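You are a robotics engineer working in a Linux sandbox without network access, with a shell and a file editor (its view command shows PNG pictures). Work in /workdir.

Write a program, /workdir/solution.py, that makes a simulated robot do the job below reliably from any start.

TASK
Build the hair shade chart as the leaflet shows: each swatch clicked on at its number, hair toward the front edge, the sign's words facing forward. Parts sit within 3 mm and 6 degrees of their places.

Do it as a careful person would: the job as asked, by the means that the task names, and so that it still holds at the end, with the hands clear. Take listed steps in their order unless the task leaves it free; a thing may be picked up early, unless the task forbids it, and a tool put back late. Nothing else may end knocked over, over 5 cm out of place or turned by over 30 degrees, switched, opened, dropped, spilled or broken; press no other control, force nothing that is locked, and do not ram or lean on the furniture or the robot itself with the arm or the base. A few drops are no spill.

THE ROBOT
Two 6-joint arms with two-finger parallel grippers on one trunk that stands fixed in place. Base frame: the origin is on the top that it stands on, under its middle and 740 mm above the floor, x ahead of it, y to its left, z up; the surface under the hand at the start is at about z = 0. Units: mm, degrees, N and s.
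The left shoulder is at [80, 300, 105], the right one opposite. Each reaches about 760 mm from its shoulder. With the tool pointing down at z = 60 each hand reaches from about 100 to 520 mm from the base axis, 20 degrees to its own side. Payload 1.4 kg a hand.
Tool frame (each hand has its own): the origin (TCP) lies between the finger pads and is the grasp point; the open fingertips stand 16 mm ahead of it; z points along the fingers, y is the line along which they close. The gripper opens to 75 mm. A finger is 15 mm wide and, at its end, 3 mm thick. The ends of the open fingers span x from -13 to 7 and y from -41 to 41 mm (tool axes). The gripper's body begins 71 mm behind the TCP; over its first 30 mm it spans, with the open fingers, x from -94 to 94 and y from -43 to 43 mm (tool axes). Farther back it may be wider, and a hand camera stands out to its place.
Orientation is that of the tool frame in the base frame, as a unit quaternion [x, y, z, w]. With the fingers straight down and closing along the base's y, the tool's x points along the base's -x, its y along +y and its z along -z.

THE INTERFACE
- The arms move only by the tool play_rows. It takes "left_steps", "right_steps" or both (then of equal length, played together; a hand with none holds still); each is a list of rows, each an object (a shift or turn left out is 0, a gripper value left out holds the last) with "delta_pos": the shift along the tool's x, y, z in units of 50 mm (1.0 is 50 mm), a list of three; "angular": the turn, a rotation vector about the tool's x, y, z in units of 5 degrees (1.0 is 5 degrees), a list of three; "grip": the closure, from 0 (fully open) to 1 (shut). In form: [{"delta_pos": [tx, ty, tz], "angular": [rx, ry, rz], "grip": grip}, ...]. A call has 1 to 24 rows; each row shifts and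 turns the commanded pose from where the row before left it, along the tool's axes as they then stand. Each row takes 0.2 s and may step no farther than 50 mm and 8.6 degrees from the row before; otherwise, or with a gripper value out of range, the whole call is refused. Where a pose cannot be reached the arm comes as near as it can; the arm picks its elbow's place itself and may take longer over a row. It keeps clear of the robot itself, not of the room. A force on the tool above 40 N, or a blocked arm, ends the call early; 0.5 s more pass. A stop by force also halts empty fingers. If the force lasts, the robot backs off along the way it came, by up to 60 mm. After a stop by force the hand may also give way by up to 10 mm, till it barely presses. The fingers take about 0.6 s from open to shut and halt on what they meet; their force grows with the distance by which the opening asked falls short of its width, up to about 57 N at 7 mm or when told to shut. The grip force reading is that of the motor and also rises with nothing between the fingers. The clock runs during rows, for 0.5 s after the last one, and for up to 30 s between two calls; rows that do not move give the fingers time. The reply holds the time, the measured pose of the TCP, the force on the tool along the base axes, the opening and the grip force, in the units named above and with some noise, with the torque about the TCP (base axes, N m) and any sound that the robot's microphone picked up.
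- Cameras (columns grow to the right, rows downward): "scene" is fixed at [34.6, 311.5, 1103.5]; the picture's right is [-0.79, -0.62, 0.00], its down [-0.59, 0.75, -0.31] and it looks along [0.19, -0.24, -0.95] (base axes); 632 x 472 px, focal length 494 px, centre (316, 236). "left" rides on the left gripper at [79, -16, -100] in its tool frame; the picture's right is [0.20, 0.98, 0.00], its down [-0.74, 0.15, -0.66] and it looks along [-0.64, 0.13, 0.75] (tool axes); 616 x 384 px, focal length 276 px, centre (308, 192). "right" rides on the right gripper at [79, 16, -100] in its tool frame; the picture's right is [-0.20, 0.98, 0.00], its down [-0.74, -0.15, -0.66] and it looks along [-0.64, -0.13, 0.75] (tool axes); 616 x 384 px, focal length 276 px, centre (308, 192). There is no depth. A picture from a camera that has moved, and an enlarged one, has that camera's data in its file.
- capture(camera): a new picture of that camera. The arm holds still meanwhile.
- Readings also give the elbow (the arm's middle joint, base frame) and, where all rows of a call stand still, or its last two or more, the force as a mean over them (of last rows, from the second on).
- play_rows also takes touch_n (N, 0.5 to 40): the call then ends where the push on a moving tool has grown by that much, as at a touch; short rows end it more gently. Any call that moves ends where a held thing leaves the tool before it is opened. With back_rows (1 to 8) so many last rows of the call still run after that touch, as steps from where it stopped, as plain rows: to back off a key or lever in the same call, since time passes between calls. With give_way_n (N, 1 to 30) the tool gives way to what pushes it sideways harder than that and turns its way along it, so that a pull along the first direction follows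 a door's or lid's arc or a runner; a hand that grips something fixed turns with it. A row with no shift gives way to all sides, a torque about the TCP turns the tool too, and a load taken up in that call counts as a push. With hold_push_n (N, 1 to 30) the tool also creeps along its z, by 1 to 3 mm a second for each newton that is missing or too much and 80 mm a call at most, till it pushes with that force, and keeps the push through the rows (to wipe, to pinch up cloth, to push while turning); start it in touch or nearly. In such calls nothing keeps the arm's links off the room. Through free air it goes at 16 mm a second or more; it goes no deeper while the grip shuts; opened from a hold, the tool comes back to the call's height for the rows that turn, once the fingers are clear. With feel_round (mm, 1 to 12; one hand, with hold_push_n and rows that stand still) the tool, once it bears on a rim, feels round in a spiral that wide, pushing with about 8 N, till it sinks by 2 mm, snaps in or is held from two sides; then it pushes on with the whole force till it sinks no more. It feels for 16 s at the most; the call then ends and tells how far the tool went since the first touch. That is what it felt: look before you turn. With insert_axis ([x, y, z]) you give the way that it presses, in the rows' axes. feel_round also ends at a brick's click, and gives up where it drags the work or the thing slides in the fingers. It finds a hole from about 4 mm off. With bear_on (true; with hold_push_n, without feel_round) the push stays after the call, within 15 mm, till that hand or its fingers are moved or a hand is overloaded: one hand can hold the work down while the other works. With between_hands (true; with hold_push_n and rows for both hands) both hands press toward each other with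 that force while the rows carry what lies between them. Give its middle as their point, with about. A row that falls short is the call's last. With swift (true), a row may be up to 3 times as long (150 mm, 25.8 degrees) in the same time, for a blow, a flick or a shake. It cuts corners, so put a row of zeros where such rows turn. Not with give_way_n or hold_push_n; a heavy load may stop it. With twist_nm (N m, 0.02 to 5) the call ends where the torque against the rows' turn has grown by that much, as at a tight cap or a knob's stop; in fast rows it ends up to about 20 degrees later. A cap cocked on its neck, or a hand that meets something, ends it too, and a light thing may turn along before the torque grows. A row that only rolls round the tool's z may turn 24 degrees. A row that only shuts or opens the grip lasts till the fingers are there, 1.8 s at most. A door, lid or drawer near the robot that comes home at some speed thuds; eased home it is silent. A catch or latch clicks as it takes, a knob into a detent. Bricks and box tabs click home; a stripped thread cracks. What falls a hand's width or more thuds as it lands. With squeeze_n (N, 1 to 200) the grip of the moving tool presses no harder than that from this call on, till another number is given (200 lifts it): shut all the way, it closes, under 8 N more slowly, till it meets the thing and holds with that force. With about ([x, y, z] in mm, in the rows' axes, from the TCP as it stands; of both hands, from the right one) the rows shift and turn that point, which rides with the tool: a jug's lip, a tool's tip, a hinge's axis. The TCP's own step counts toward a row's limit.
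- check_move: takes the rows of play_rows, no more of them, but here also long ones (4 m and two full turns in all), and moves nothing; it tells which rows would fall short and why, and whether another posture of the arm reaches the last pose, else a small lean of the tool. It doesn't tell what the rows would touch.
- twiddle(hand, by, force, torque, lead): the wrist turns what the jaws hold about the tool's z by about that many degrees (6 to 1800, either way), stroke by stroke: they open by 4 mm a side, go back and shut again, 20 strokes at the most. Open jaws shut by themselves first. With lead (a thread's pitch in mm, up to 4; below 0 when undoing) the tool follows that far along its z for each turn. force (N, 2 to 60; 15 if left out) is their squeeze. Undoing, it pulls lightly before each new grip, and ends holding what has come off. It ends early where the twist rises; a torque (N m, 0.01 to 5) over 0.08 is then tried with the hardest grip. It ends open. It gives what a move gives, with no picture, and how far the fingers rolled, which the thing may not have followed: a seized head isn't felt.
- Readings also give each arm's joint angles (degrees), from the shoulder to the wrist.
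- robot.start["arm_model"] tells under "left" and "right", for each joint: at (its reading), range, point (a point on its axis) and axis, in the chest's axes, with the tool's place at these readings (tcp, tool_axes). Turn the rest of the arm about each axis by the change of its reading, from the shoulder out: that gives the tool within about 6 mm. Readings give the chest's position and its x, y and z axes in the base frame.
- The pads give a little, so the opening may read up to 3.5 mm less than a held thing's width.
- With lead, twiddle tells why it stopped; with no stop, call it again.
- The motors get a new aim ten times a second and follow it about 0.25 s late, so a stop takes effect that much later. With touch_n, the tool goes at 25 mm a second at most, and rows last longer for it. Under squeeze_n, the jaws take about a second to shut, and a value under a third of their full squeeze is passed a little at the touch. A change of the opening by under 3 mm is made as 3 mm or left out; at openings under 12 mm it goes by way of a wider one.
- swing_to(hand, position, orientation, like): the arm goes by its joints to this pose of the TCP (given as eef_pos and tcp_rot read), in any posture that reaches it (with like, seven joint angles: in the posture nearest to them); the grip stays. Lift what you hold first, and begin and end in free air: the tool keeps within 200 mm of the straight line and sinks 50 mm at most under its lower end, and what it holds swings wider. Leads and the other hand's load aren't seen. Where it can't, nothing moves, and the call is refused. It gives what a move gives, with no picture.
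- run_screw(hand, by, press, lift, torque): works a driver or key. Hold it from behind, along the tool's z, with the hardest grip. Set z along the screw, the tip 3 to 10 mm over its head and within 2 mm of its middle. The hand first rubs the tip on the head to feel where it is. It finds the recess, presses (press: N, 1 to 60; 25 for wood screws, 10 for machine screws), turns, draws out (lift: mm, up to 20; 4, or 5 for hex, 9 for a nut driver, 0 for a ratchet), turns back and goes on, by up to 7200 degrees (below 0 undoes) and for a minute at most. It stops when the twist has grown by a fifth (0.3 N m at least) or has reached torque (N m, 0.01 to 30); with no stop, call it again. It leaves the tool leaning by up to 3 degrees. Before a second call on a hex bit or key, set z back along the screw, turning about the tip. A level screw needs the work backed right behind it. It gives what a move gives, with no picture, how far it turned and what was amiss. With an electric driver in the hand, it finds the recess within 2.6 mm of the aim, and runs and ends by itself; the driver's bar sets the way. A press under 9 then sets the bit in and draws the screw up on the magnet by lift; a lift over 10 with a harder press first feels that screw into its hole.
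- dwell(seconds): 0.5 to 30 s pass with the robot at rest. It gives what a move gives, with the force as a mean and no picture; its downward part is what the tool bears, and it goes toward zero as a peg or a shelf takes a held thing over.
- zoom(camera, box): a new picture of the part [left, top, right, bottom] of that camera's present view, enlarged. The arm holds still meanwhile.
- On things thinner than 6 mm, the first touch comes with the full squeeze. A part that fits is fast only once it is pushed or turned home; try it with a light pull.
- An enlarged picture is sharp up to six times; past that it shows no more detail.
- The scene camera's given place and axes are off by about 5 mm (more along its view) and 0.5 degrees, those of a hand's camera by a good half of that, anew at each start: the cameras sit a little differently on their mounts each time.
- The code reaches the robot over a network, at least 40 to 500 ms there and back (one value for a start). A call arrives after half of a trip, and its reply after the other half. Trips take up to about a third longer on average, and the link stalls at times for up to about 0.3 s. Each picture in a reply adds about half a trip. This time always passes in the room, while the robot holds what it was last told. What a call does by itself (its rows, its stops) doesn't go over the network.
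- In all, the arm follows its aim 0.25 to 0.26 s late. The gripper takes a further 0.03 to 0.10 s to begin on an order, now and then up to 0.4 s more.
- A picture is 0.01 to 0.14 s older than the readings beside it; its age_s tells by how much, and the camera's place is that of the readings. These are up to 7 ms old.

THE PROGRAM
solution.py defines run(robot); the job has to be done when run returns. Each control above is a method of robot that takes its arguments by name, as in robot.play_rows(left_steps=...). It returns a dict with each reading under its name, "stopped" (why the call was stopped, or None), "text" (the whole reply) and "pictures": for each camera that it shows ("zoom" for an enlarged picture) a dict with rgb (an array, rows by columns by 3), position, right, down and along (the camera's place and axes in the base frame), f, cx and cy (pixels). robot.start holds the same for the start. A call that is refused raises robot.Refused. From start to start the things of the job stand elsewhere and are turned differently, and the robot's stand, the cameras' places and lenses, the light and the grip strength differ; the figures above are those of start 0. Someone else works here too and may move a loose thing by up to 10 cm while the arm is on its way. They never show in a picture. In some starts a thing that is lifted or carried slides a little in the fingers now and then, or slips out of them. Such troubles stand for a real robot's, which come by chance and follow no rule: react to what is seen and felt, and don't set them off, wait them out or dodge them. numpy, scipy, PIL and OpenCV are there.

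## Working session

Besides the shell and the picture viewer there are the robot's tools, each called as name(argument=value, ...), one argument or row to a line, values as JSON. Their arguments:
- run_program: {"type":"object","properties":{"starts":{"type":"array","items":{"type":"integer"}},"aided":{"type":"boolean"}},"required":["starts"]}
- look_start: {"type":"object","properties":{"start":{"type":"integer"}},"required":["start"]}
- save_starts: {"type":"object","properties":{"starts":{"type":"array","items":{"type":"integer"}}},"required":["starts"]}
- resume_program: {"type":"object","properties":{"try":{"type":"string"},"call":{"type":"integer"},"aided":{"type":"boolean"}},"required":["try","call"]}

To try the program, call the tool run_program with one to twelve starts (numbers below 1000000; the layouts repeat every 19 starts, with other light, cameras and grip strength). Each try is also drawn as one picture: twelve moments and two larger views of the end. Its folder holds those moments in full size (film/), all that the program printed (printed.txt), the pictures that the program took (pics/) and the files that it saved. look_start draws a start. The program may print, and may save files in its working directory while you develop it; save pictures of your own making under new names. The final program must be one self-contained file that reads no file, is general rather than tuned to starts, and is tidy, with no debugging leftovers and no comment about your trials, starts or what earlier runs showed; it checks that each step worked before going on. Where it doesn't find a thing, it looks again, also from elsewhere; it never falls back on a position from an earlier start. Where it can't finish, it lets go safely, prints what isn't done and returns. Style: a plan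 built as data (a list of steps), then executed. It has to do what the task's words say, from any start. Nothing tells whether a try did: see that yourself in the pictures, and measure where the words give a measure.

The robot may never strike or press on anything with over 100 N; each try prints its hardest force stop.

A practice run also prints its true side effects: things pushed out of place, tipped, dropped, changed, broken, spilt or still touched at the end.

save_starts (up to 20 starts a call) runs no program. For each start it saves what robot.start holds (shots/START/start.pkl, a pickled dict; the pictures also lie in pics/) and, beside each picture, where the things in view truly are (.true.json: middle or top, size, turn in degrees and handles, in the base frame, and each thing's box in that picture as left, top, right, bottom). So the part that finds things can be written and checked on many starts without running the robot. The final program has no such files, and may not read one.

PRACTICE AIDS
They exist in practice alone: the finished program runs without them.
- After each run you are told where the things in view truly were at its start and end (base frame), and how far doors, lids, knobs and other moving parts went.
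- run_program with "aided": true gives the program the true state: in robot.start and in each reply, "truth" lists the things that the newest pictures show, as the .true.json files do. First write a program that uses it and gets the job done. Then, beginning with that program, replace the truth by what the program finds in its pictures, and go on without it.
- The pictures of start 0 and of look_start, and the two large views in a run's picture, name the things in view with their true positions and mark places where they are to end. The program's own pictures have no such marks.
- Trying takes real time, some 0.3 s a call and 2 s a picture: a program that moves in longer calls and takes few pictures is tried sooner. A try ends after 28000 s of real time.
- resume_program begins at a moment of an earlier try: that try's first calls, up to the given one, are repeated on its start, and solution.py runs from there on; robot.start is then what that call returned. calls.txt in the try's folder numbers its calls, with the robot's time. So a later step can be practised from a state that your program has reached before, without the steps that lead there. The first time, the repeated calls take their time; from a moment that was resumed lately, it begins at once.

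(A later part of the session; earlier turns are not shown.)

```bash
cd /workdir && cat src/c_view.py; cat dev/lib.py dev/ed.py dev/x2.py
```

```text
# ---------------------------------------------------------------- pictures and edge fitting


def tones(rgb):
    """Lightness and two colour differences, on a log scale."""
    return np.log(rgb + 0.08) @ np.float32([[1 / 3, 1, 0], [1 / 3, -1, -1], [1 / 3, 0, 1]])


class View:
    """One picture with its camera's pose T and a mask of what the robot itself covers."""

    BINS = 8

    def __init__(self, pic):
        self.rgb = np.ascontiguousarray(pic["rgb"], np.uint8)
        self.f, self.c = float(pic["f"]), np.array([pic["cx"], pic["cy"]], float) - 0.5
        U, _, V = np.linalg.svd(np.c_[pic["right"], pic["down"], pic["along"]])
        self.T = pose(U @ V, pic["position"])
        self.size = np.array(self.rgb.shape[1::-1])
        self.covered = np.zeros(self.rgb.shape[:2], np.uint8)
        self.soft = cv2.GaussianBlur(self.rgb.astype(np.float32), (0, 0), 0.7)
        bright = self.soft[::4, ::4].reshape(-1, 3)
        bright = bright[(bright.min(1) > 0.8 * bright.max(1)) & (bright.min(1) > 60) & (bright.max(1) < 250)]
        cast = np.median(bright / bright.mean(1, keepdims=True), 0) if len(bright) else np.ones(3)
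        self.white = (cast * np.clip(np.percentile(self.soft[::4, ::4].min(2), 97), 180, 245)).astype(np.float32)
        self._edge_maps, self._likeness = None, {}

    def around(self, P, border=40):
        """The part of this view that shows some points."""
        uv = self.project(P)
        u0, v0 = np.clip(uv.min(0) - border, 0, self.size - 20).astype(int)
        u1, v1 = np.clip(uv.max(0) + border, (u0 + 20, v0 + 20), self.size).astype(int)
        part = copy.copy(self)
        part.rgb, part.soft, part.covered = (a[v0:v1, u0:u1].copy() for a in (self.rgb, self.soft, self.covered))
        part.c, part.size = self.c - (u0, v0), np.array([u1 - u0, v1 - v0])
        part._edge_maps, part._likeness = None, {}
        return part

    def project(self, P):
        Q = app(inv(self.T), P)
        return Q[..., :2] / np.maximum(Q[..., 2:], 1e-3) * self.f + self.c

    def onto(self, uv, z):
        """Where pixels meet the level plane at height z."""
        uv = (np.asarray(uv, float) - self.c) / self.f
        d = np.concatenate([uv, np.ones_like(uv[..., :1])], -1) @ self.T[:3, :3].T
        return self.T[:3, 3] + d * (z - self.T[2, 3]) / d[..., 2:]

    def shows(self, uv, border=3):
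        inside = ((uv > border) & (uv < self.size - 1 - border)).all(-1)
        ij = np.clip(np.rint(uv), 0, self.size - 1).astype(int)
        return inside & (self.covered[ij[..., 1], ij[..., 0]] == 0)

    def cover(self, P, grow=3):
        """Masks the convex hull of some points."""
        hull = cv2.convexHull(np.clip(self.project(P), -2e4, 2e4).astype(np.int32))
        cv2.fillConvexPoly(self.covered, hull, 1)
        cv2.polylines(self.covered, [hull], True, 1, max(1, int(2 * grow)))

    def colours(self, uv, image=None):
        image = self.soft if image is None else image
        flat = np.clip(uv, -1e4, 1e4).astype(np.float32).reshape(-1, 2)
        count = len(flat)
        flat = np.resize(flat, (count // 1000 + 1, 1000, 2))
        out = cv2.remap(image, flat, None, cv2.INTER_LINEAR, borderMode=cv2.BORDER_REPLICATE)
        return out.reshape((-1,) + image.shape[2:])[:count].reshape(uv.shape[:-1] + image.shape[2:])

    def likeness(self, colour, scale):
        """How much each pixel looks like a colour, from 0 to 1. The scale is in pixels a millimetre."""
        if colour not in self._likeness:
            if colour == INK:
                grey = (self.soft / self.white).max(2)
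                stroke, patch = (cv2.getStructuringElement(cv2.MORPH_ELLIPSE, (2 * int(r * scale) + 3,) * 2) for r in (1.8, 5.5))
                paper = cv2.morphologyEx(grey, cv2.MORPH_CLOSE, stroke)
                broad = cv2.morphologyEx(paper, cv2.MORPH_OPEN, patch) > 0.6
                like = np.minimum(1, 12 * cv2.GaussianBlur(np.maximum(paper - grey - 0.03, 0) * broad, (0, 0), 2.5 * scale))
            else:
                if "tones" not in self._likeness:
                    self._likeness["tones"] = tones(self.soft / self.white)
                light, a, b = tones(np.float32(colour))
                strength, hue = np.hypot(a, b), np.arctan2(b, a)
                spread = (0.9 if colour == GOLD else 0.3 + 0.15 * min(strength, 1), 0.06 + 0.36 * strength, 0.05 + 0.15 * strength)
                M = (Rx(np.degrees(hue)) / spread).astype(np.float32)
                miss = (self._likeness["tones"] - np.float32([light, a, b])) @ M
                like = cv2.GaussianBlur(1 / (1 + np.einsum("ijk,ijk->ij", miss, miss) / 6) ** 3, (0, 0), 1.2 * scale)
            self._likeness[colour] = like
        return self._likeness[colour]

    def faces(self, T, points, normal):
        """How well (0 to 1) some points on a face of a part can be seen."""
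        slant = unit(app(inv(T), self.T[:3, 3]) - points.mean(0)) @ normal
        return np.clip(4 * slant - 0.4, 0, 1) * self.shows(self.project(app(T, points))).mean()

    def reads(self, T, points, normal, darkness):
        """How well a face shows a print."""
        uv, weight = self.project(app(T, points)), self.faces(T, points, normal)
        seen = self.shows(uv)
        if weight < 0.2:
            return 0.0
        grey, darkness = self.colours(uv[seen]).mean(1), darkness[seen]
        return weight * (unit(grey.mean() - grey) @ unit(darkness - darkness.mean()) - 0.3)

    def contrast(self, T, points, normal, aside):
        """How well some points of a face stand out from those on both sides of them."""
        mid, left, right = (np.log(self.colours(self.project(app(T, points + s * np.array(aside)))) + 15) for s in (0, 1, -1))
        step = np.median(np.minimum(norm(mid - left), norm(mid - right)) - 0.5 * norm(left - right))
        return self.faces(T, points, normal) * (np.clip(step / 0.5, 0, 1) - 0.3)

    def edge_maps(self):
        """For each direction, every pixel's distance to the nearest edge of that direction."""
        if self._edge_maps is None:
            image = 12 * np.sqrt(cv2.GaussianBlur(self.soft, (0, 0), 0.9) + 12)
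            gx, gy = cv2.Sobel(image, cv2.CV_32F, 1, 0), cv2.Sobel(image, cv2.CV_32F, 0, 1)
            best = (gx ** 2 + gy ** 2).argmax(2)[..., None]
            gx, gy = (np.take_along_axis(g, best, 2)[..., 0] for g in (gx, gy))
            thin = cv2.Canny((8 * gx).astype(np.int16), (8 * gy).astype(np.int16), 90, 170, L2gradient=True) > 0
            angle = np.arctan2(gy, gx) / np.pi * self.BINS
            half = self.BINS / 2
            self._edge_maps = np.stack([
                cv2.distanceTransform((~(thin & (np.abs((angle - k + half) % self.BINS - half) < 1.1))).astype(np.uint8),
                                      cv2.DIST_L2, 3) for k in range(self.BINS)])
        return self._edge_maps

    def edge_gaps(self, uv, normal):
        """How far each pixel is from an edge that runs across its normal."""
        bins = np.rint(np.arctan2(normal[..., 1], normal[..., 0]) / np.pi * self.BINS).astype(int) % self.BINS
        ij = np.clip(np.rint(uv), 0, self.size - 1).astype(int)
        return self.edge_maps()[bins, ij[..., 1], ij[..., 0]]

    def outline(self, parts, blockers=()):
        """Edge points and directions of (shape, pose) pairs that nothing hides."""
        eye, found = self.T[:3, 3], []
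        for shape, T in parts:
            P, D, Q = shape.outline(app(inv(T), eye))
            found.append(np.c_[app(T, P), D @ T[:3, :3].T, app(T, Q)])
        E = np.vstack(found)
        E = E[(np.abs(self.project(E[:, :3]) - self.size / 2) < self.size / 2 + 60).all(1)]
        for group, grow in ((parts, 0.0), (blockers, 1.5)):
            for shape, T in group:
                E = E[~shape.hides(app(inv(T), eye), app(inv(T), E[:, 6:]), grow)]
        return E[:, :3], E[:, 3:6]

    def normals(self, P, D):
        uv = self.project(P)
        along = unit(self.project(P + 0.1 * D) - uv)
        return uv, along[..., ::-1] * [-1, 1]

    def crossings(self, uv, normal, reach):
        """Offsets and strengths (0 to 1) of the edges met along each point's normal."""
        steps = np.arange(-reach - 2, reach + 3.0)
        along = normal[:, ::-1] * [1, -1]
        at = (uv[:, None, None] + steps[:, None, None] * normal[:, None, None]
              + np.array([-1.5, 0, 1.5])[:, None] * along[:, None, None])
        profile = self.colours(at).mean(2)
        slope = norm(profile[:, 2:] - profile[:, :-2])
        a, b, c = slope[:, :-2], slope[:, 1:-1], slope[:, 2:]
        peak = (b > a) & (b >= c)
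        offset = steps[2:-2] + np.where(peak, 0.5 * (a - c) / np.minimum(a - 2 * b + c, -1e-6), 0)
        level = b ** 2 / (profile[:, 2:-2].mean(2) + 12)
        return offset, peak * (level > 0.25) * level / (level + 1.5)


class Fit:
    """How far some parts must be moved (a world motion) to lie on the edges of the pictures."""

    def __init__(self, move, twist, score, count, cov):
        self.move, self.twist, self.score, self.count, self.cov = move, twist, score, count, cov


def refine(views, outlines, frame, sigma, twist, widths=(4.0, 2.5, 1.5, 1.0, 0.8)):
    """Draws outlines onto edges. The twist is taken in the frame and held near zero by sigma."""
    prior, back = np.diag(1 / np.maximum(sigma, 1e-3) ** 2), inv(frame)
    twist, H, hits, count = np.array(twist, float), prior, 0.0, 0
    for width in widths:
        move, rows = frame @ from_twist(twist) @ back, []
        centre = app(move, frame[:3, 3])
        for view, (P, D) in zip(views, outlines):
            P = app(move, P)
            uv, normal = view.normals(P, D @ move[:3, :3].T)
            ok = view.shows(uv)
            if ok.sum() < 4:
                continue
            P, uv, normal = P[ok], uv[ok], normal[ok]
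            Q = app(inv(view.T), P)
            pull = np.c_[normal, -(normal * Q[:, :2]).sum(1) / Q[:, 2]] * view.f / Q[:, 2:] @ view.T[:3, :3].T
            J = np.c_[pull @ frame[:3, :3], np.radians(np.cross(P - centre, pull) @ frame[:3, :3])]
            rows.append((J, *view.crossings(uv, normal, int(2.5 * width + 1))))
        if not rows:
            return Fit(np.eye(4), np.zeros(6), 0.0, 0, np.linalg.inv(prior))
        J, offset, strength = (np.concatenate(column) for column in zip(*rows))
        step, index = np.zeros(6), np.arange(len(J))
        for _ in range(4):
            miss = offset - (J @ step)[:, None]
            weight = strength * np.exp(-0.5 * (miss / width) ** 2)
            pick = weight.argmax(1)
            w = weight[index, pick] / (1.5 * width) ** 2
            H = J.T @ (J * w[:, None]) + prior
            step = np.linalg.solve(H, J.T @ (w * offset[index, pick]) - prior @ twist)
        twist += step
        hits, count = weight[index, pick].sum(), len(J)
    return Fit(frame @ from_twist(twist) @ back, twist, hits / max(count, 1), count, np.linalg.inv(H))


def fit(views, parts, frame, sigma, blockers=(), tries=1500, keep=6):
    """Searches the motions that sigma allows for the one that best lays the parts on the edges."""
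    sigma, back = np.array(sigma, float), inv(frame)
    outlines = [view.outline(parts, blockers) for view in views]
    rng = np.random.default_rng(0)
    probes = []
    for view, (P, D) in zip(views, outlines):
        uv, normal = view.normals(P, D)
        some = rng.permutation(np.flatnonzero(view.shows(uv)))[:160]
        probes.append((view, app(back, P[some]), normal[some]))

    def rate(twists, width):
        turns = Rotation.from_rotvec(twists[:, 3:], degrees=True).as_matrix()
        total = np.zeros(len(twists))
        for view, P, normal in probes:
            uv = view.project(app(frame, P @ turns.transpose(0, 2, 1) + twists[:, None, :3]))
            total += np.where(view.shows(uv), np.maximum(0, 1 - view.edge_gaps(uv, normal) / width), 0.2).sum(1)
        return total

    seeds = [np.zeros(6)]
    if tries:
        twists = rng.normal(size=(tries, 6)) * sigma
        twists = twists[np.argsort(-rate(twists, 10))[:3 * keep]]
        for spread, width in ((0.4, 8), (0.25, 6), (0.15, 4)):
            brood = twists[:, None] + spread * sigma * rng.normal(size=(len(twists), 30, 6))
            brood[:, 0] = twists
            marks = rate(brood.reshape(-1, 6), width).reshape(len(twists), -1)
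            twists = brood[np.arange(len(twists)), marks.argmax(1)][np.argsort(-marks.max(1))]
        seeds += list(twists[:keep])
    fits = [refine(views, outlines, frame, sigma, seed) for seed in seeds]
    most = max(f.count for f in fits)
    best = max(fits, key=lambda f: (f.score * f.count + 0.25 * (most - f.count)) / max(most, 1)
               - 0.002 * ((f.twist / np.maximum(sigma, 1e-3)) ** 2).sum())
    moved = [(shape, best.move @ T) for shape, T in parts]
    outlines = [(app(inv(best.move), P), D @ best.move[:3, :3])
                for P, D in (view.outline(moved, blockers) for view in views)]
    return refine(views, outlines, frame, sigma, best.twist, (2.0, 1.2, 0.8, 0.8))


def stitch(whole, tiles, scale):
    """Joins enlarged pictures of one camera into a single large one."""
    height, width = (int(n * scale) for n in whole["rgb"].shape[:2])
    out = dict(whole, rgb=cv2.resize(np.asarray(whole["rgb"], np.uint8), (width, height), interpolation=cv2.INTER_CUBIC),
               f=whole["f"] * scale, cx=whole["cx"] * scale, cy=whole["cy"] * scale)
    for pic in tiles:
        k = out["f"] / pic["f"]
        M = np.array([[k, 0, out["cx"] - 0.5 - k * (pic["cx"] - 0.5)], [0, k, out["cy"] - 0.5 - k * (pic["cy"] - 0.5)]])
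        rgb = np.asarray(pic["rgb"], np.uint8)
        part = cv2.warpAffine(np.ones(rgb.shape[:2], np.uint8), M, (width, height), flags=cv2.INTER_NEAREST) > 0
        sharp = cv2.warpAffine(rgb, M, (width, height), borderMode=cv2.BORDER_REPLICATE)[part]
        out["rgb"][part] = np.clip(sharp * out["rgb"][part].mean(0) / sharp.mean(0), 0, 255)
    return out

import glob, json, pickle, time, sys, os
for _f in sorted(glob.glob('/workdir/src/*.py')): exec(compile(open(_f).read(),_f,'exec'))
exec(open('/workdir/dev/wrap.py').read())
def note(*a): print(*a)
def snap(*a): pass
def called(*a): pass
def loadpic(f):
    f=f[:-4] if f.endswith('.png') else f
    p=json.load(open(f+'.json')); p={k:np.array(v) if isinstance(v,list) else v for k,v in p.items()}
    p['rgb']=cv2.imread(f+'.png')[:,:,::-1].copy(); return p
def save(im,n='a'): cv2.imwrite(f'/workdir/v/{n}.png',np.ascontiguousarray(im[:,:,::-1]) if im.ndim==3 else im)
def tile(ims,cols):
    h=max(i.shape[0] for i in ims); w=max(i.shape[1] for i in ims)
    M=np.zeros((h*((len(ims)+cols-1)//cols),w*cols,3),np.uint8)
    for k,i in enumerate(ims): M[k//cols*h:k//cols*h+i.shape[0],k%cols*w:k%cols*w+i.shape[1]]=i if i.ndim==3 else i[...,None]
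    return M
def draw(v,parts,blockers=(),s=1,im=None,col=(0,255,0),text=None):
    if im is None:
        im=v.rgb.copy(); im[v.covered>0]=im[v.covered>0]//2+np.array([40,0,0],np.uint8)
        im=cv2.resize(im,None,fx=s,fy=s,interpolation=cv2.INTER_CUBIC if s>1 else cv2.INTER_AREA)
    if parts:
        P,D=v.outline(parts,blockers); uv=v.project(P)
        for u in uv[v.shows(uv)]: cv2.circle(im,tuple(int(x) for x in np.rint(((u+.5)*s-.5)*16)),12,col,-1,cv2.LINE_AA,4)
    if text: cv2.putText(im,text,(3,12),0,.45,(255,255,0))
    return im
def rect(v,F,xr,yr,s):
    X,Y=np.meshgrid(np.arange(xr[1],xr[0],-1/s),np.arange(yr[1],yr[0],-1/s),indexing='ij')
    return v.colours(v.project(app(F,np.stack([X,Y,0*X],-1)))).astype(np.uint8)
def runpics(run):
    """(call, name, kw, readings, picture file) for each picture of a run that saved log.pkl"""
    d=glob.glob(f'/workdir/runs/{run:03d}_*')[0]
    log=pickle.load(open(d+'/log.pkl','rb'))
    fs=sorted([f for f in glob.glob(d+'/pics/*.png') if not os.path.basename(f).startswith('000_')],key=lambda f:int(os.path.basename(f).split('_')[0]))
    out=[];last=None
    for n,name,kw,e in log:
        if 'left_eef_pos' in e: last=e
        if name in('capture','zoom') and len(out)<len(fs): out.append((n,name,kw,last,fs[len(out)]))
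    return out,log
def readT(e,h): return pose(Rotation.from_quat(e[h+'_tcp_rot']).as_matrix(),e[h+'_eef_pos'])

def coverfingers(v,T,w):
    for s in(-1,1):
        P=np.array([(9,0,17),(-6,0,17),(9,4,17),(-6,4,17),(14,0,-65),(-65,0,-65),(18,26,-65),(-65,26,-65)],float)
        P[:,1]=s*(P[:,1]+w/2); v.cover(app(T,P),3*v.f/130)
    v.cover(app(T,grid([-94,5],[-60,60],[-66,-80])),5)
def mosaic(s):
    fs=sorted(glob.glob(f'/workdir/runs/006_start{s}/pics/*zoom.png'))
    return stitch(loadpic(sorted(glob.glob(f'/workdir/runs/006_start{s}/pics/*scene.png'))[-1]),[loadpic(f) for f in fs],3)
SV=[0,1,2,6,7,9,12,14,16,17]
def truth(s):
    T={}
    for cam in ['scene','left','right']:
        for t in json.load(open(f'/workdir/shots/{s%19}/pics/000_{cam}.true.json'))['things']: T[(t['name'],tuple(t['centre']))]=t
    return list(T.values())
def calls(d):
    f=open(d+'/log.pkl','rb'); out=[]
    while True:
        try: out.append(pickle.load(f))
        except EOFError: return out
def pictures(d):
    fs=sorted([f for f in glob.glob(d+'/pics/*.png') if not os.path.basename(f).startswith('000_')],key=lambda f:int(os.path.basename(f).split('_')[0]))
    out=[];last=None
    for n,name,kw,e in calls(d):
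        if 'left_eef_pos' in e: last=e
        if name in('capture','zoom') and len(out)<len(fs): out.append((n,kw['camera'],last,fs[len(out)]))
    return out
def rundir(r,s): return '/workdir/runs/%03d_start%d'%(r,s)
def sub(f,*pairs):
    p='/workdir/'+(f if '/' in f else 'src/'+f+'.py'); s=open(p).read()
    for a,b in zip(pairs[::2],pairs[1::2]):
        if isinstance(a,tuple):
            assert s.count(a[0])==1,(s.count(a[0]),a[0]); i=s.index(a[0]); j=s.index(a[1],i) if a[1] else len(s); s=s[:i]+b+s[j:]
        else:
            assert s.count(a)==1,(s.count(a),a); s=s.replace(a,b)
    open(p,'w').write(s)
def run(robot):
    _S['robot']=robot; _S['n']=120
    try:
        b=restore('/workdir/runs/008_start3',120); b.link.state=robot.start
        arm,R=b.arms; thing=arm.held; seat=b.world.seat(thing)
        for p in b.world.parts:
            if p.seated: p.T=b.world.seat(p)
        # swing test
        r=b.link.call('check_move',right_steps=[{'delta_pos':[0,0,-0.2]},{'delta_pos':[-30,0,0]}]); note(r['text'])
        R.play(R.paced([REST+(3,2,-2,3,3,3)],1)); R.aim=REST+R.droop
        T=R.chain.fk(R.aim)
        r=b.link.call('swing_to',hand='right',position=list(T[:3,3]),orientation=list(Rotation.from_matrix(T[:3,:3]).as_quat()),like=list(np.insert(R.aim,2,0)))
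        note('swing',R.aim-R.q, r['text'][:80], r['text'][-200:])
        R.play(R.shaken(REST)); note('shaken',R.aim-R.q)
        q=np.array([-80,20,60,70,90,60.]); R.play([*R.paced([q],1)]); note('far',R.aim-R.q); R.play(R.shaken(q)); note('far shaken',R.aim-R.q)
        def miss(): return to_twist(inv(seat) @ arm.tool @ arm.hold)
        def over(x,y,h): return seat @ shift(x,y,h) @ inv(arm.hold)
        b.travel(arm, over(0,0,19)); b.eyes.in_hand(b.eyes.look(arm,b.world.chart()),arm); note('miss',miss())
        for x,y in ((0,1.3),(0,-1.3),(0,2.2),(0,-2.2),(0,3.2),(-1.3,0),(-2.2,0),(-3.2,0),(0,0)):
            arm.settle(over(x,y,11),0.5); b.eyes.look(arm,b.world.chart()); note('TRY',x,y,miss())
            m=miss(); arm.glide(over(x,y,-1),0.1); note('  down',miss(),arm.reading('wrist_force'))
            if x or y: arm.glide(over(x,y,12),0.2)
        b.eyes.look(arm,b.world.chart()); note('  seen',miss())
        b.let_go(arm); b.eyes.lying(b.eyes.look(arm,b.world.chart()),thing); note('RESULT',to_twist(inv(seat)@thing.T))
        tip=lambda h: pose(over(0,0,0)[:3,:3],app(seat,(0,0,17+h)))@shift(-1,0,-16)
        arm.grip(0); arm.settle(tip(4),1,2); arm.glide(tip(-2),0.1); note('touch',to_twist(inv(tip(0))@arm.tool),arm.reading('wrist_force'),arm.width)
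        for force in (10,14,18,22,28):
            q=arm.angles(tip(-1))+arm.push(np.array([0,0,-force]),app(arm.tool,(1,0,16)))
            arm.play(arm.paced([q],0.3)); note('press',force,to_twist(inv(tip(0))@arm.tool),arm.reading('wrist_force'),arm.reading('wrist_torque'))
        snap('press',arm.view(),b.world.shapes())
        arm.play(arm.paced([arm.angles(tip(0)),arm.angles(tip(15))],0.3)); arm.grip(45)
        b.eyes.lying(b.eyes.look(arm,b.world.chart()),thing); note('RESULT',to_twist(inv(seat)@thing.T))
    except Exception: note(traceback.format_exc())
```

run_program(
  starts=[2,3,7,9],
)

```text
start 2: the program ran to its end; ended at 1998 s after 722 calls; force stops 0; side effects: none; picture: runs/010_start2/film.png
truly, at the start (base frame, mm): chart base middle [330.0, 70.0, 15.0], turned -90.0 degrees; sign post middle [539.0, -335.0, 9.0], turned -57.0 degrees; sign post middle [330.0, -373.0, 41.0], turned 97.0 degrees; chart sign middle [470.0, -240.0, 37.0], turned -90.0 degrees; fashion shade strip middle [332.0, 336.0, 16.0], turned 95.0 degrees; natural shade strip middle [227.0, 380.0, 16.0], turned -90.0 degrees; warm shade strip middle [443.0, 380.0, 16.0], turned -90.0 degrees; hair swatch middle [299.0, -291.0, 14.0], turned -90.0 degrees; hair swatch middle [385.0, -238.0, 14.0], turned -90.0 degrees; hair swatch middle [385.0, -132.0, 14.0], turned -90.0 degrees; hair swatch middle [213.0, -291.0, 14.0], turned -90.0 degrees; hair swatch middle [299.0, -185.0, 14.0], turned -90.0 degrees; hair swatch middle [299.0, -238.0, 14.0], turned -90.0 degrees; hair swatch middle [213.0, -238.0, 14.0], turned -90.0 degrees; hair swatch middle [388.0, -291.0, 14.0], turned 66.0 degrees; hair swatch middle [213.0, -132.0, 14.0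], turned -90.0 degrees
truly, at the end (base frame, mm): chart base middle [330.0, 70.0, 15.0], turned -90.0 degrees; sign post middle [458.0, 170.0, 51.0], turned -90.0 degrees; sign post middle [458.0, -30.0, 51.0], turned 90.0 degrees; chart sign middle [458.0, 69.0, 63.0], turned -90.0 degrees; fashion shade strip middle [226.0, 70.0, 26.0], turned -90.0 degrees; natural shade strip middle [394.0, 69.0, 26.0], turned -90.0 degrees; warm shade strip middle [310.0, 70.0, 26.0], turned -90.0 degrees; hair swatch middle [387.0, 95.0, 29.0], turned -89.0 degrees; hair swatch middle [387.0, 43.0, 29.0], turned -89.0 degrees; hair swatch middle [387.0, -9.0, 29.0], turned -90.0 degrees; hair swatch middle [303.0, 149.0, 29.0], turned -91.0 degrees; hair swatch middle [287.0, -290.0, 14.0], turned -93.0 degrees; hair swatch middle [303.0, 44.0, 29.0], turned -89.0 degrees; hair swatch middle [303.0, -8.0, 29.0], turned -90.0 degrees; hair swatch middle [219.0, 149.0, 29.0], turned -91.0 degrees; hair swatch middle [219.0, 96.0, 29.0], turned -90.0 degrees
swatch 1.0: it is not to be seen
swatch 1.0: it is not to be seen
swatch 1.0: it is not to be seen
swatch 1.0: it is not to be seen
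swatch 10.0: it is not to be seen
swatch 10.0: it is not to be seen
swatch 6.4: stopped in row 6 (right hand): the held thing left the tool; the commanded pose is now the measured one
swatch 6.4: it does not go in
swatch 6.4: the hand is held up
swatch 6.4: the hand is held up

start 3: the program ran to its end; ended at 918 s after 399 calls; force stops 0; side effects: none; picture: runs/010_start3/film.png
truly, at the start (base frame, mm): chart base middle [341.0, 93.0, 15.0], turned -91.0 degrees; sign post middle [378.0, -404.0, 35.0], turned 65.0 degrees; sign post middle [431.0, -414.0, 35.0], turned 96.0 degrees; chart sign middle [470.0, -240.0, 37.0], turned -90.0 degrees; fashion shade strip middle [335.0, 380.0, 16.0], turned -90.0 degrees; natural shade strip middle [227.0, 380.0, 16.0], turned -90.0 degrees; warm shade strip middle [517.0, 445.0, 15.0], turned 120.0 degrees; hair swatch middle [299.0, -291.0, 14.0], turned -90.0 degrees; hair swatch middle [385.0, -238.0, 14.0], turned -90.0 degrees; hair swatch middle [213.0, -185.0, 14.0], turned -90.0 degrees; hair swatch middle [299.0, -132.0, 14.0], turned -90.0 degrees; hair swatch middle [385.0, -132.0, 14.0], turned -90.0 degrees; hair swatch middle [213.0, -291.0, 14.0], turned -90.0 degrees; hair swatch middle [299.0, -185.0, 14.0], turned -90.0 degrees; hair swatch middle [299.0, -238.0, 14.0], turned -90.0 degrees; hair swatch middle [213.0, -238.0, 14.0], turned -90.0 degrees
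truly, at the end (base frame, mm): chart base middle [341.0, 93.0, 15.0], turned -91.0 degrees; sign post middle [470.0, 191.0, 51.0], turned -90.0 degrees; sign post middle [467.0, -9.0, 51.0], turned 89.0 degrees; chart sign middle [469.0, 90.0, 63.0], turned -91.0 degrees; fashion shade strip middle [236.0, 94.0, 26.0], turned -91.0 degrees; natural shade strip middle [404.0, 92.0, 26.0], turned -91.0 degrees; warm shade strip middle [321.0, 92.0, 26.0], turned -91.0 degrees; hair swatch middle [399.0, 170.0, 29.0], turned -91.0 degrees; hair swatch middle [398.0, 118.0, 29.0], turned -92.0 degrees; hair swatch middle [397.0, 66.0, 29.0], turned -91.0 degrees; hair swatch middle [396.0, 14.0, 29.0], turned -91.0 degrees; hair swatch middle [315.0, 170.0, 29.0], turned -90.0 degrees; hair swatch middle [314.0, 119.0, 29.0], turned -91.0 degrees; hair swatch middle [313.0, 67.0, 29.0], turned -91.0 degrees; hair swatch middle [313.0, 15.0, 29.0], turned -91.0 degrees; hair swatch middle [230.0, 172.0, 29.0], turned -91.0 degrees

start 7: the program ran to its end; ended at 1047 s after 467 calls; force stops 0; side effects: none; picture: runs/010_start7/film.png
truly, at the start (base frame, mm): chart base middle [348.0, 92.0, 15.0], turned -91.0 degrees; sign post middle [331.0, -414.0, 9.0], turned -77.0 degrees; sign post middle [314.0, -337.0, 41.0], turned 12.0 degrees; chart sign middle [470.0, -240.0, 37.0], turned -90.0 degrees; fashion shade strip middle [335.0, 380.0, 16.0], turned -90.0 degrees; natural shade strip middle [227.0, 380.0, 16.0], turned -90.0 degrees; warm shade strip middle [443.0, 380.0, 16.0], turned -90.0 degrees; hair swatch middle [299.0, -291.0, 14.0], turned -90.0 degrees; hair swatch middle [385.0, -238.0, 14.0], turned -90.0 degrees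; hair swatch middle [213.0, -185.0, 14.0], turned -90.0 degrees; hair swatch middle [299.0, -132.0, 14.0], turned -90.0 degrees; hair swatch middle [379.0, -129.0, 14.0], turned -2.0 degrees; hair swatch middle [221.0, -302.0, 14.0], turned 12.0 degrees; hair swatch middle [299.0, -185.0, 14.0], turned -90.0 degrees; hair swatch middle [287.0, -230.0, 14.0], turned -104.0 degrees; hair swatch middle [213.0, -238.0, 14.0], turned -90.0 degrees
truly, at the end (base frame, mm): chart base middle [348.0, 92.0, 15.0], turned -91.0 degrees; sign post middle [474.0, -11.0, 51.0], turned 89.0 degrees; sign post middle [478.0, 189.0, 51.0], turned -91.0 degrees; chart sign middle [477.0, 88.0, 63.0], turned -91.0 degrees; fashion shade strip middle [244.0, 93.0, 26.0], turned -91.0 degrees; natural shade strip middle [412.0, 90.0, 26.0], turned -91.0 degrees; warm shade strip middle [328.0, 91.0, 26.0], turned -91.0 degrees; hair swatch middle [406.0, 168.0, 29.0], turned -91.0 degrees; hair swatch middle [405.0, 116.0, 29.0], turned -91.0 degrees; hair swatch middle [404.0, 64.0, 29.0], turned -91.0 degrees; hair swatch middle [403.0, 12.0, 29.0], turned -91.0 degrees; hair swatch middle [323.0, 170.0, 29.0], turned -92.0 degrees; hair swatch middle [322.0, 118.0, 29.0], turned -91.0 degrees; hair swatch middle [321.0, 66.0, 29.0], turned -91.0 degrees; hair swatch middle [320.0, 14.0, 29.0], turned -92.0 degrees; hair swatch middle [238.0, 172.0, 29.0], turned -93.0 degrees
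swatch 5.6: the hand is held up
swatch 9.5: the hand is held up

start 9: the program ran to its end; ended at 1410 s after 617 calls; force stops 0; side effects: none; picture: runs/010_start9/film.png
truly, at the start (base frame, mm): chart base middle [295.0, 102.0, 15.0], turned -91.0 degrees; sign post middle [392.0, -221.0, 41.0], turned 139.0 degrees; sign post middle [172.0, -356.0, 35.0], turned -62.0 degrees; chart sign middle [420.0, -190.0, 37.0], turned -90.0 degrees; fashion shade strip middle [285.0, 430.0, 16.0], turned -90.0 degrees; natural shade strip middle [177.0, 430.0, 16.0], turned -90.0 degrees; warm shade strip middle [393.0, 430.0, 16.0], turned -90.0 degrees; hair swatch middle [240.0, -263.0, 14.0], turned -44.0 degrees; hair swatch middle [335.0, -188.0, 14.0], turned -90.0 degrees; hair swatch middle [163.0, -135.0, 14.0], turned -90.0 degrees; hair swatch middle [249.0, -82.0, 14.0], turned -90.0 degrees; hair swatch middle [343.0, -83.0, 14.0], turned -127.0 degrees; hair swatch middle [166.0, -242.0, 14.0], turned 67.0 degrees; hair swatch middle [249.0, -135.0, 14.0], turned -90.0 degrees; hair swatch middle [249.0, -188.0, 14.0], turned -90.0 degrees; hair swatch middle [163.0, -188.0, 14.0], turned -90.0 degrees
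truly, at the end (base frame, mm): chart base middle [295.0, 102.0, 15.0], turned -91.0 degrees; sign post middle [394.0, -268.0, 15.0], turned -175.0 degrees; sign post middle [426.0, 198.0, 51.0], turned -91.0 degrees; chart sign middle [423.0, 96.0, 61.0], turned -92.0 degrees; fashion shade strip middle [191.0, 104.0, 26.0], turned -91.0 degrees; natural shade strip middle [359.0, 99.0, 26.0], turned -91.0 degrees; warm shade strip middle [275.0, 102.0, 26.0], turned -91.0 degrees; hair swatch middle [353.0, 178.0, 29.0], turned -91.0 degrees; hair swatch middle [352.0, 126.0, 29.0], turned -91.0 degrees; hair swatch middle [351.0, 74.0, 29.0], turned -91.0 degrees; hair swatch middle [350.0, 22.0, 29.0], turned -91.0 degrees; hair swatch middle [269.0, 180.0, 29.0], turned -91.0 degrees; hair swatch middle [169.0, -242.0, 14.0], turned 68.0 degrees; hair swatch middle [267.0, 76.0, 29.0], turned -91.0 degrees; hair swatch middle [266.0, 25.0, 29.0], turned -93.0 degrees; hair swatch middle [186.0, 182.0, 29.0], turned -91.0 degrees
swatch 6.4: no hand can take it
swatch 6.4: no hand can take it
swatch 6.4: no hand can take it
swatch 6.4: no hand can take it
sign: the hand is held up
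```

View /workdir/runs/010_start3/film.png

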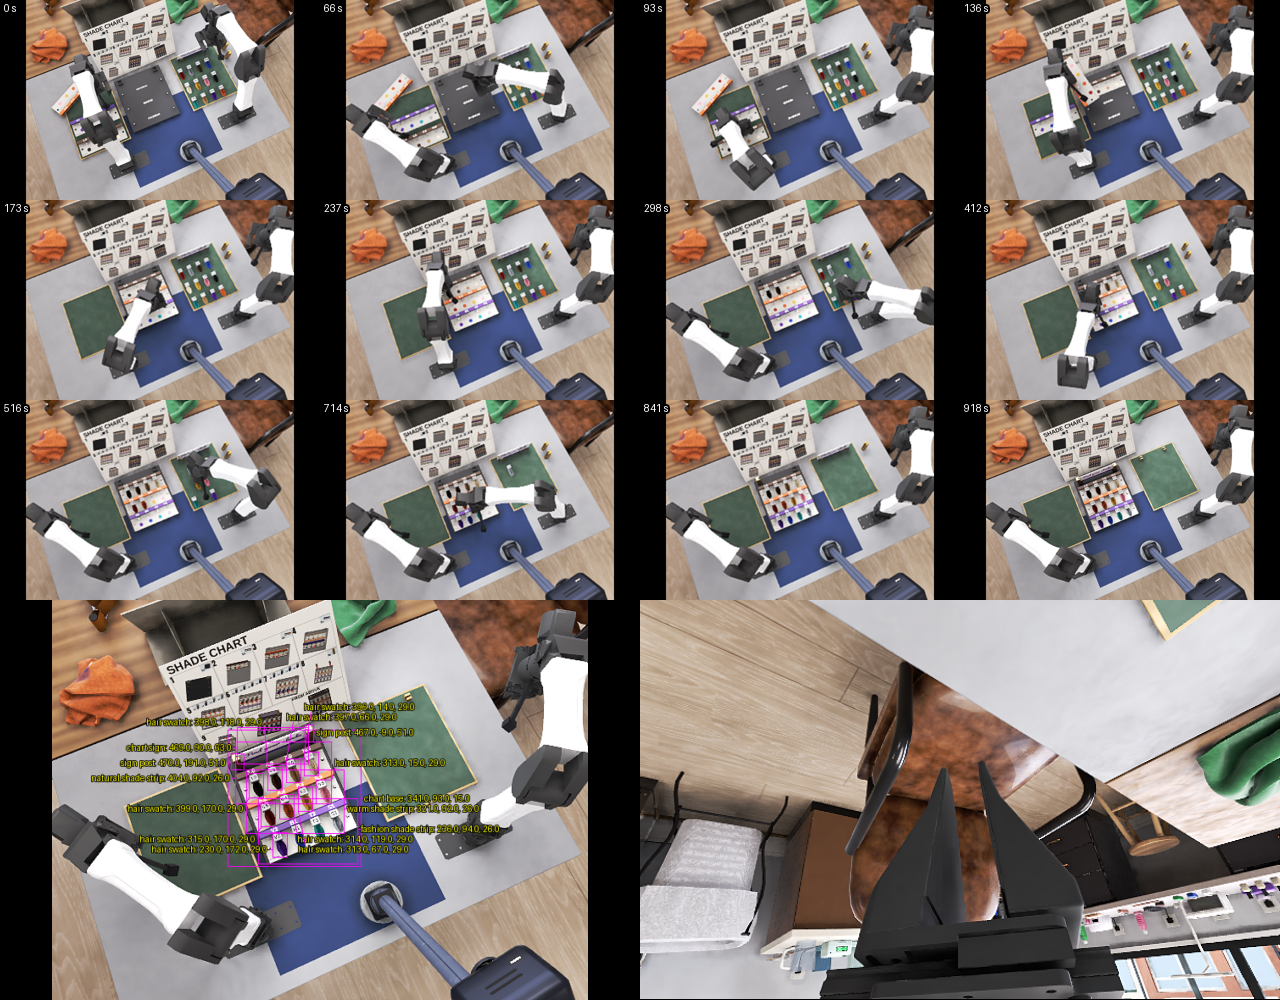

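```bash
cd /workdir/runs; grep -E "DOWN|RESULT|pressed|SETBACK|!!|END|Traceback| move" 010_start3/out.txt | cut -c1-170
```

```text
30 83  move left 0.02 True [399.56 89.76 16. ] -1 0 grip [ 0. -0.13 -0.99] [32.1 0. 12.5]
41 109   DOWN [[ 0.5 0.59 -0.6 ] [ 0.19 0.59 -2.04]] [ 2.6 -0.4 1.6]
44 112   RESULT natural strip [-0.3 -0.59 -0.95 -0.33 0.36 -0.15]
44 112  move left 0.08 True [315.57 91.16 16. ] -1 0 grip [ 0. -0.13 -0.99] [32.1 0. 12.5]
58 152   DOWN [[-0.68 -0.6 -0.54] [ 0.61 -0.63 -1.18]] [ 0.4 -0.4 1.2]
61 155   RESULT warm strip [ 0.13 -0.49 -0.76 -0.18 0.45 -0.06]
61 155  move left 0.01 True [231.58 92.55 16. ] -1 0 grip [ 0. -0.26 -0.97] [32.1 0. 12.5]
72 181   DOWN [[ 0.51 -0.19 -0.51] [-0.35 -0.18 -0.61]] [0.8 0.6 2. ]
75 184   RESULT fashion strip [ 0.08 -0.14 -0.3 -0.18 0.33 0.2 ]
80 190  move right 1.24 False [338. -76. 0.] 0 0 grip [ 0.26 0. -0.97] [-1. 0. 9.5]
90 212  move left 0.15 True [413.48 167.37 20.2 ] -1 0 grip [ 0.13 0. -0.99] [-4. 0. 9.5]
103 244   DOWN [[ 0.59 -0.16 -0.79]] [-1. 0.5 3.7]
106 247   RESULT swatch 1.0 [-0.27 -0.22 1.34 -1.61 -2.6 0.35]
108 254    !! {'heard': 'snap'}
108 254   pressed 24 True
108 254  move right 0.94 True [412.66 115.37 20.2 ] -1 0 grip [ 0.5 0. -0.87] [-4. 0. 9.5]
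119 280   DOWN [[0.48 0.8 0.11]] [ 0. -0.6 1. ]
122 283   RESULT swatch 4.0 [ 0.51 -0.17 1.08 0.07 -1.61 0.08]
124 290    !! {'heard': 'snap'}
124 290   pressed 24 True
124 290  move right 0.23 True [411.85 63.38 20.2 ] -1 0 grip [ 0.38 0. -0.92] [-4. 0. 9.5]
136 318   DOWN [[ 0.29 0.88 -0.32]] [-0.3 -1.2 1.3]
139 321   RESULT swatch 7.0 [ 0.79 0.33 1.1 -0.23 -2.36 -0.1 ]
141 328    !! {'heard': 'snap'}
141 328   pressed 24 True
141 328  move right 0.15 True [411.04 11.39 20.2 ] -1 0 grip [ 0.26 0. -0.97] [-4. 0. 9.5]
154 357   DOWN [[1.67 1.11 5.9 ]] [-1.3 -0.9 0.6]
160 371   DOWN [[1.21 1.35 1.7 ]] [-0.1 0.3 3.2]
163 374   RESULT swatch 10.0 [ 0.33 -0.03 0.9 -0.31 -3.45 0.14]
165 382    !! {'heard': 'snap'}
165 382   pressed 24 True
165 382  move left 0.88 True [329.49 168.68 20.2 ] -1 0 grip [ 0.5 0. -0.87] [-4. 0. 9.5]
176 409   DOWN [[ 2.61 -0.59 0.04]] [-2.1 1.2 7. ]
179 412   RESULT swatch 5.6 [ 0.55 -0.48 0.33 -0.87 -0.58 1.48]
181 420    !! {'heard': 'snap'}
181 420   pressed 24 True
181 420  move right 1.51 False [ 227.92 -327.82 5.9 ] -100 0 grip [-0.13 0. -0.99] [-1. 0. 9.5]
193 447  move right 0.21 True [328.68 116.69 20.2 ] -1 0 grip [ 0.38 0. -0.92] [-4. 0. 9.5]
206 477   DOWN [[-0.98 -0.07 5.37]] [-1.4 -0.2 2.4]
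211 489   DOWN [[-1.16 -0.78 5.14]] [-0.8 -0.2 2.9]
214 497   DOWN [[-1.41 0.07 1.59]] [-0.6 0.8 1.9]
217 500   RESULT swatch 6.4 [ 0.79 -0.21 1.16 -0.42 -1.97 -0.39]
219 507    !! {'heard': 'snap'}
219 507   pressed 24 True
219 507  move right 0.15 True [327.86 64.69 20.2 ] -1 0 grip [ 0.26 0. -0.97] [-4. 0. 9.5]
230 532   DOWN [[0.19 0.54 0.43]] [0.3 0. 2.3]
233 535   RESULT swatch 8.3 [ 0.56 0.21 1.17 -0.25 -2.9 -0.33]
235 543    !! {'heard': 'snap'}
235 543   pressed 24 True
235 543  move right 0.15 True [327.05 12.7 20.2 ] -1 0 grip [ 0.26 0. -0.97] [-4. 0. 9.5]
246 567   DOWN [[-1.36 0.16 4.67]] [0.5 0.7 2.5]
249 574   DOWN [[-0.17 1.12 1.2 ]] [-1.1 -1.3 3.1]
252 577   RESULT swatch 9.5 [ 0.71 0.1 1.26 0.03 -3.11 -0.69]
254 585    !! {'heard': 'snap'}
254 585   pressed 24 True
254 585  move right 1.56 False [143.19 60.29 0. ] -40 0 grip [-0.13 0. -0.99] [-1. 0. 9.5]
264 607  move left 0.15 True [245.5 169.99 20.2 ] -1 0 grip [ 0.13 0. -0.99] [-4. 0. 9.5]
275 635   DOWN [[-0.56 -0.63 0.5 ]] [-0.8 0.4 7.4]
278 638   RESULT swatch V2 [ 0.27 -0.08 0.94 0.56 -3.31 0.6 ]
280 646    !! {'heard': 'snap'}
280 646   pressed 24 True
280 646  move right 0.15 True [244.69 118. 20.2 ] -1 0 grip [ 0.26 0. -0.97] [-4. 0. 9.5]
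292 674   DOWN [[0.36 1.36 0.22]] [ 0. -1.1 2.4]
295 677   RESULT swatch B1 [ 0.84 0.11 0.66 -1.18 -3.15 -0.81]
297 685    !! {'heard': 'snap'}
297 685   pressed 24 True
297 685  move right 0.14 True [243.87 66. 20.2 ] -1 0 grip [ 0.26 0. -0.97] [-4. 0. 9.5]
307 707   DOWN [[ 0.37 0.5 -0.02]] [1. 0.4 3.3]
310 710   RESULT swatch T3 [ 0.68 0.15 0.91 -0.4 -3.6 -0.73]
312 718    !! {'heard': 'snap'}
312 718   pressed 24 True
312 718  move right 0.15 True [243.06 14.01 20.2 ] -1 0 grip [ 0.26 0. -0.97] [-4. 0. 9.5]
322 740   DOWN [[-0.49 0.83 4.29]] [-0.1 0.1 1.9]
326 750   DOWN [[-1.02 0.75 4.47]] [-1.2 -1.2 3.1]
329 757   DOWN [[-1.55 1.14 1.5 ]] [ 0.2 -0.7 3.4]
332 760   RESULT swatch S1 [ 0.59 0.25 1.22 0.17 -3.28 -0.99]
334 768    !! {'heard': 'snap'}
334 768   pressed 24 True
334 768  move right 1.12 False [ 230. -136. 6.] 60 0 grip [ 0. -0.26 -0.97] [ 0. 0. 54.]
344 793  move left 0.01 True [464.61 188.57 16. ] -1 0 grip [ 0. -0.26 -0.97] [ 0. 0. 54.]
358 831   DOWN [[ 0.34 -0.5 -0.71]] [-0.9 -0.3 -1. ]
361 834   RESULT left post [-0.19 -0.16 -0.15 -0.2 0.18 2.11]
361 834  move right 0.12 True [461.49 -11.4 16. ] 179 0 grip [-0.38 0. -0.92] [ 0. 0. 54.]
372 865   DOWN [[ 2. 0.05 -1.32]] [-1.8 0. 0.4]
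375 868   RESULT right post [-1.57 0.5 -0.47 0.34 0. -2.39]
375 868  move right 0.88 True [463.05 88.58 32. ] -1 0 grip [ 0. 0.71 -0.71] [ 0. -10. 52.]
385 894   DOWN [[ 0.18 1.67 45.62]] [-1.2 -0.1 -0.5]
388 900   DOWN [[ 0.37 -1.83 45.9 ]] [ 0. -0.3 0.6]
391 908   DOWN [[ 2.08 1.31 -0.15] [ 1.81 1.3 1.51]] [0.2 0.4 1.2]
394 911   RESULT sign [ 2.93 0.72 -1.91 1.11 -1.2 0.56]
399 916 END [] []
```

```bash
cd /workdir/runs; grep CHECKPOINT 010_start*/out.txt | grep " end"; head -32 010_start2/out.txt | cut -c1-150; grep -E "SETBACK|!!|END|Traceback| move|IT IS" 010_start2/out.txt | grep -v "'snap'" | cut -c1-170
```

```text
010_start2/out.txt:722 1996 == CHECKPOINT end real 4786 cpu 505
010_start3/out.txt:399 916 == CHECKPOINT end real 2440 cpu 121
010_start7/out.txt:467 1046 == CHECKPOINT end real 2989 cpu 137
010_start9/out.txt:617 1408 == CHECKPOINT end real 3329 cpu 266
13 16   find base [327.21 77.21 0. ] 0 0 [0.76 0.57 0. ]
13 16   find left tray [332.12 386.42 0. ] 0 0 [0.49 0.51 0. ]
13 16   find right tray [ 333.21 -230.45 0. ] 0 0 [0.52 0.62 0. ]
13 16   find leaflet [529.84 60.28 4.5 ] 1 60 [0.35 0.65 0. ]
13 16   find natural strip [224.18 385.64 5.98] 0 0 [0.7 0.69 0. ]
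13 16   find warm strip [439.44 386.77 6. ] 0 0 [0.81 0.72 0. ]
13 16   find fashion strip [329.12 342.08 5.96] -175 0 [0.83 0.75 0. ]
13 16   find swatch 1.0 [ 316.88 -282.03 5.9 ] 0 0 [0.57 0.74 0.48]
13 16   find swatch 4.0 [ 402.5 -229.09 6. ] 1 0 [0.6 0.71 0.45]
13 16   find swatch 7.0 [ 231.03 -176.95 5.9 ] 1 0 [0.75 0.77 0.42]
13 16   find swatch 10.0 [ 316.5 -123.85 23. ] -90 180 [0.53 0.81 0. ]
13 16   find swatch 5.6 [ 402.27 -123.53 6. ] 1 0 [0.59 0.74 0.44]
13 16   find swatch 6.4 [ 231.2 -282.38 5.9 ] 1 0 [0.71 0.82 0.49]
13 16   find swatch 8.3 [ 316.62 -176.54 6. ] 1 0 [0.61 0.85 0.5 ]
13 16   find swatch 9.5 [ 316.84 -229.32 5.96] 1 0 [0.65 0.72 0.45]
13 16   find swatch V2 [ 231.19 -229.7 5.9 ] 1 0 [0.76 0.7 0.47]
13 16   find swatch B1 [ 367.38 -274.38 6. ] 155 0 [0.74 0.81 0.57]
13 16   find swatch T3 [ 230.82 -124.09 5.9 ] 1 0 [0.76 0.82 0.45]
13 16   find swatch S1 [ 402.38 -176.22 6. ] 2 0 [0.77 0.72 0.52]
13 16   find left post [ 570.23 -335.12 9. ] 164 90 [0.44 0.78 0.35]
13 16   find right post [ 356.52 -337.53 14.9 ] -141 90 [0.54 0.48 0. ]
13 16   find sign [ 467.52 -230.99 6. ] 0 0 [0.8 0.47 0.55]
17 59   rough [-0.85 8.83 0.8 2.84 3.87 -1.07]
17 59   look right False [-3.01 3.61 -1.38 0.86 1.28 0.89] sigma [3. 3. 3. 0.8 0.8 0.8] 0.65 1121
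19 63   look right False [ 3.49 4.8 0.72 -1.16 0.05 0.2 ] sigma [5.24 4.85 2.67 0.66 0.67 0.58] 0.71 1668
21 68   look right False [-0.05 -1.29 1.48 -0.26 -0.71 -0.1 ] sigma [3.68 3.68 2.88 0.75 0.73 0.62] 0.64 1143
24 76   rough [ 3.06 5.03 -2.4 0.51 -3.06 0.15]
24 76   look left False [-0.46 0.22 1.23 -0.18 0.02 -0.04] sigma [3. 3. 3. 0.8 0.8 0.8] 0.73 1255
26 80   look left False [-1.81 1.94 -3.41 1.06 -0.23 -0.13] sigma [5.21 4.82 2.87 0.66 0.67 0.58] 0.7 1652
28 85   look left False [-0.36 2.5 -0.46 0.25 -0.37 0.09] sigma [3.67 3.72 2.93 0.74 0.72 0.62] 0.71 1274
28 85 == CHECKPOINT natural strip real 192 cpu 42
28 85  move left 0.05 True [391.21 77.41 16. ] 0 0 grip [ 0. -0.13 -0.99] [32.1 0. 12.5]
28 85  move left 0.05 True [391.21 77.41 16. ] 0 0 grip [ 0. -0.13 -0.99] [32.1 0. 12.5]
41 112  move left 0.04 True [307.21 77.15 16. ] 0 0 grip [ 0. -0.26 -0.97] [32.1 0. 12.5]
55 142  move left 0.01 True [223.21 76.89 16. ] 0 0 grip [ 0. -0.26 -0.97] [32.1 0. 12.5]
76 193  move right 1.37 False [ 326. -112. 6.] 0 0 grip [ 0.13 0. -0.99] [-1. 0. 9.5]
86 216  move left 0.2 True [403.84 155.86 20.2 ] 0 0 grip [ 0.38 0. -0.92] [-4. 0. 9.5]
116 316 SETBACK it is not to be seen
143 408 SETBACK it is not to be seen
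170 503 SETBACK it is not to be seen
197 600 SETBACK it is not to be seen
211 648  move right 0.44 True [403.91 103.76 20.2 ] 0 0 grip [ 0.38 0. -0.92] [-4. 0. 9.5]
229 687  move right 0.2 True [404.02 51.76 20.2 ] 0 0 grip [ 0.26 0. -0.97] [-4. 0. 9.5]
272 819 SETBACK it is not to be seen
299 919 SETBACK it is not to be seen
317 977  move right 0.16 True [404.17 -0.65 20.2 ] 0 0 grip [ 0.13 0. -0.99] [-4. 0. 9.5]
332 1009  move right 0.54 True [319.93 155.22 20.2 ] 0 0 grip [ 0.38 0. -0.92] [-4. 0. 9.5]
351 1054  move right 1.37 False [ 236. -281.61 5.9 ] 60 0 grip [-0.13 0. -0.99] [-1. 0. 9.5]
358 1072    !! {'stopped': 'stopped in row 6 (right hand): the held thing left the tool; the commanded pose is now the measured one'}
358 1072 SETBACK stopped in row 6 (right hand): the held thing left the tool; the commanded pose is now the measured one
374 1112  move right 0.16 True [320.08 103.29 20.2 ] 0 0 grip [ 0.13 0. -0.99] [-4. 0. 9.5]
440 1289 SETBACK it does not go in
446 1302  move right 0.16 True [320.08 103.29 20.2 ] 0 0 grip [ 0.13 0. -0.99] [-4. 0. 9.5]
449 1308 SETBACK the hand is held up
451 1312  move right 0.16 True [320.08 103.29 20.2 ] 0 0 grip [ 0.13 0. -0.99] [-4. 0. 9.5]
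471 1361 SETBACK the hand is held up
478 1376  move right 0.16 True [320.11 51.29 20.2 ] 0 0 grip [ 0.13 0. -0.99] [-4. 0. 9.5]
494 1412  move right 0.16 True [320.14 -0.71 20.2 ] 0 0 grip [ 0.13 0. -0.99] [-4. 0. 9.5]
509 1445  move right 1.39 False [ 215.92 -208.18 5.9 ] 100 0 grip [-0.13 0. -0.99] [-1. 0. 9.5]
520 1470  move right 0.16 True [236.06 155.25 20.2 ] 0 0 grip [ 0.26 0. -0.97] [-4. 0. 9.5]
536 1507  move right 0.17 True [236.08 103.25 20.2 ] 0 0 grip [-0.13 0. -0.99] [-4. 0. 9.5]
552 1548  move left 0.14 True [236.11 51.25 20.2 ] 0 0 grip [ 0.26 0. -0.97] [-4. 0. 9.5]
569 1592  move right 0.16 True [236.14 -0.75 20.2 ] 0 0 grip [ 0.13 0. -0.99] [-4. 0. 9.5]
586 1633  move right 3.75 False [ 380.08 -314.47 15. ] 10 90 grip [0. 0.99 0.13] [ 0. 0. 40.]
597 1669  move right 2.25 False [ 230. -136. 5.9] -100 0 grip [ 0. 0.79 -0.61] [ 0. 0. 54.]
609 1699  move left 0.1 True [454.85 177.36 16. ] 0 0 grip [ 0.38 0. -0.92] [ 0. 0. 54.]
638 1776  move right 2.12 False [ 326. -436. 0.] -100 0 grip [ 0.79 0. -0.61] [ 0. 0. 54.]
640 1782  move right 2.3 False [ 338. -316. 5.9] 20 0 grip [ 0. -0.79 -0.61] [ 0. 0. 54.]
651 1810  move right 0.04 True [455.37 -22.59 16. ] -180 0 grip [ 0. -0.26 -0.97] [ 0. 0. 54.]
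653 1813  move right 4.5 False [ 331.92 -350.47 14.9 ] 80 90 grip [0.79 0. 0.61] [ 0. 0. 16.]
665 1856  move right 2.12 False [ 338. -316. 5.9] -80 0 grip [ 0.79 0. -0.61] [ 0. 0. 54.]
677 1888  move right 0.05 True [455.37 -22.59 16. ] -180 0 grip [-0.26 0. -0.97] [ 0. 0. 54.]
680 1895  move right 0.03 True [455.37 -22.59 16. ] -180 0 grip [ 0. -0.26 -0.97] [ 0. 0. 54.]
697 1940  move right 0.85 True [455.14 77.41 32. ] 0 0 grip [ 0. 0.61 -0.79] [ 0. 0. 52.]
722 1996 END ['swatch 1.0', 'swatch 10.0', 'swatch 6.4', 'swatch 9.5'] ['swatch 1.0', 'swatch 6.4']
```

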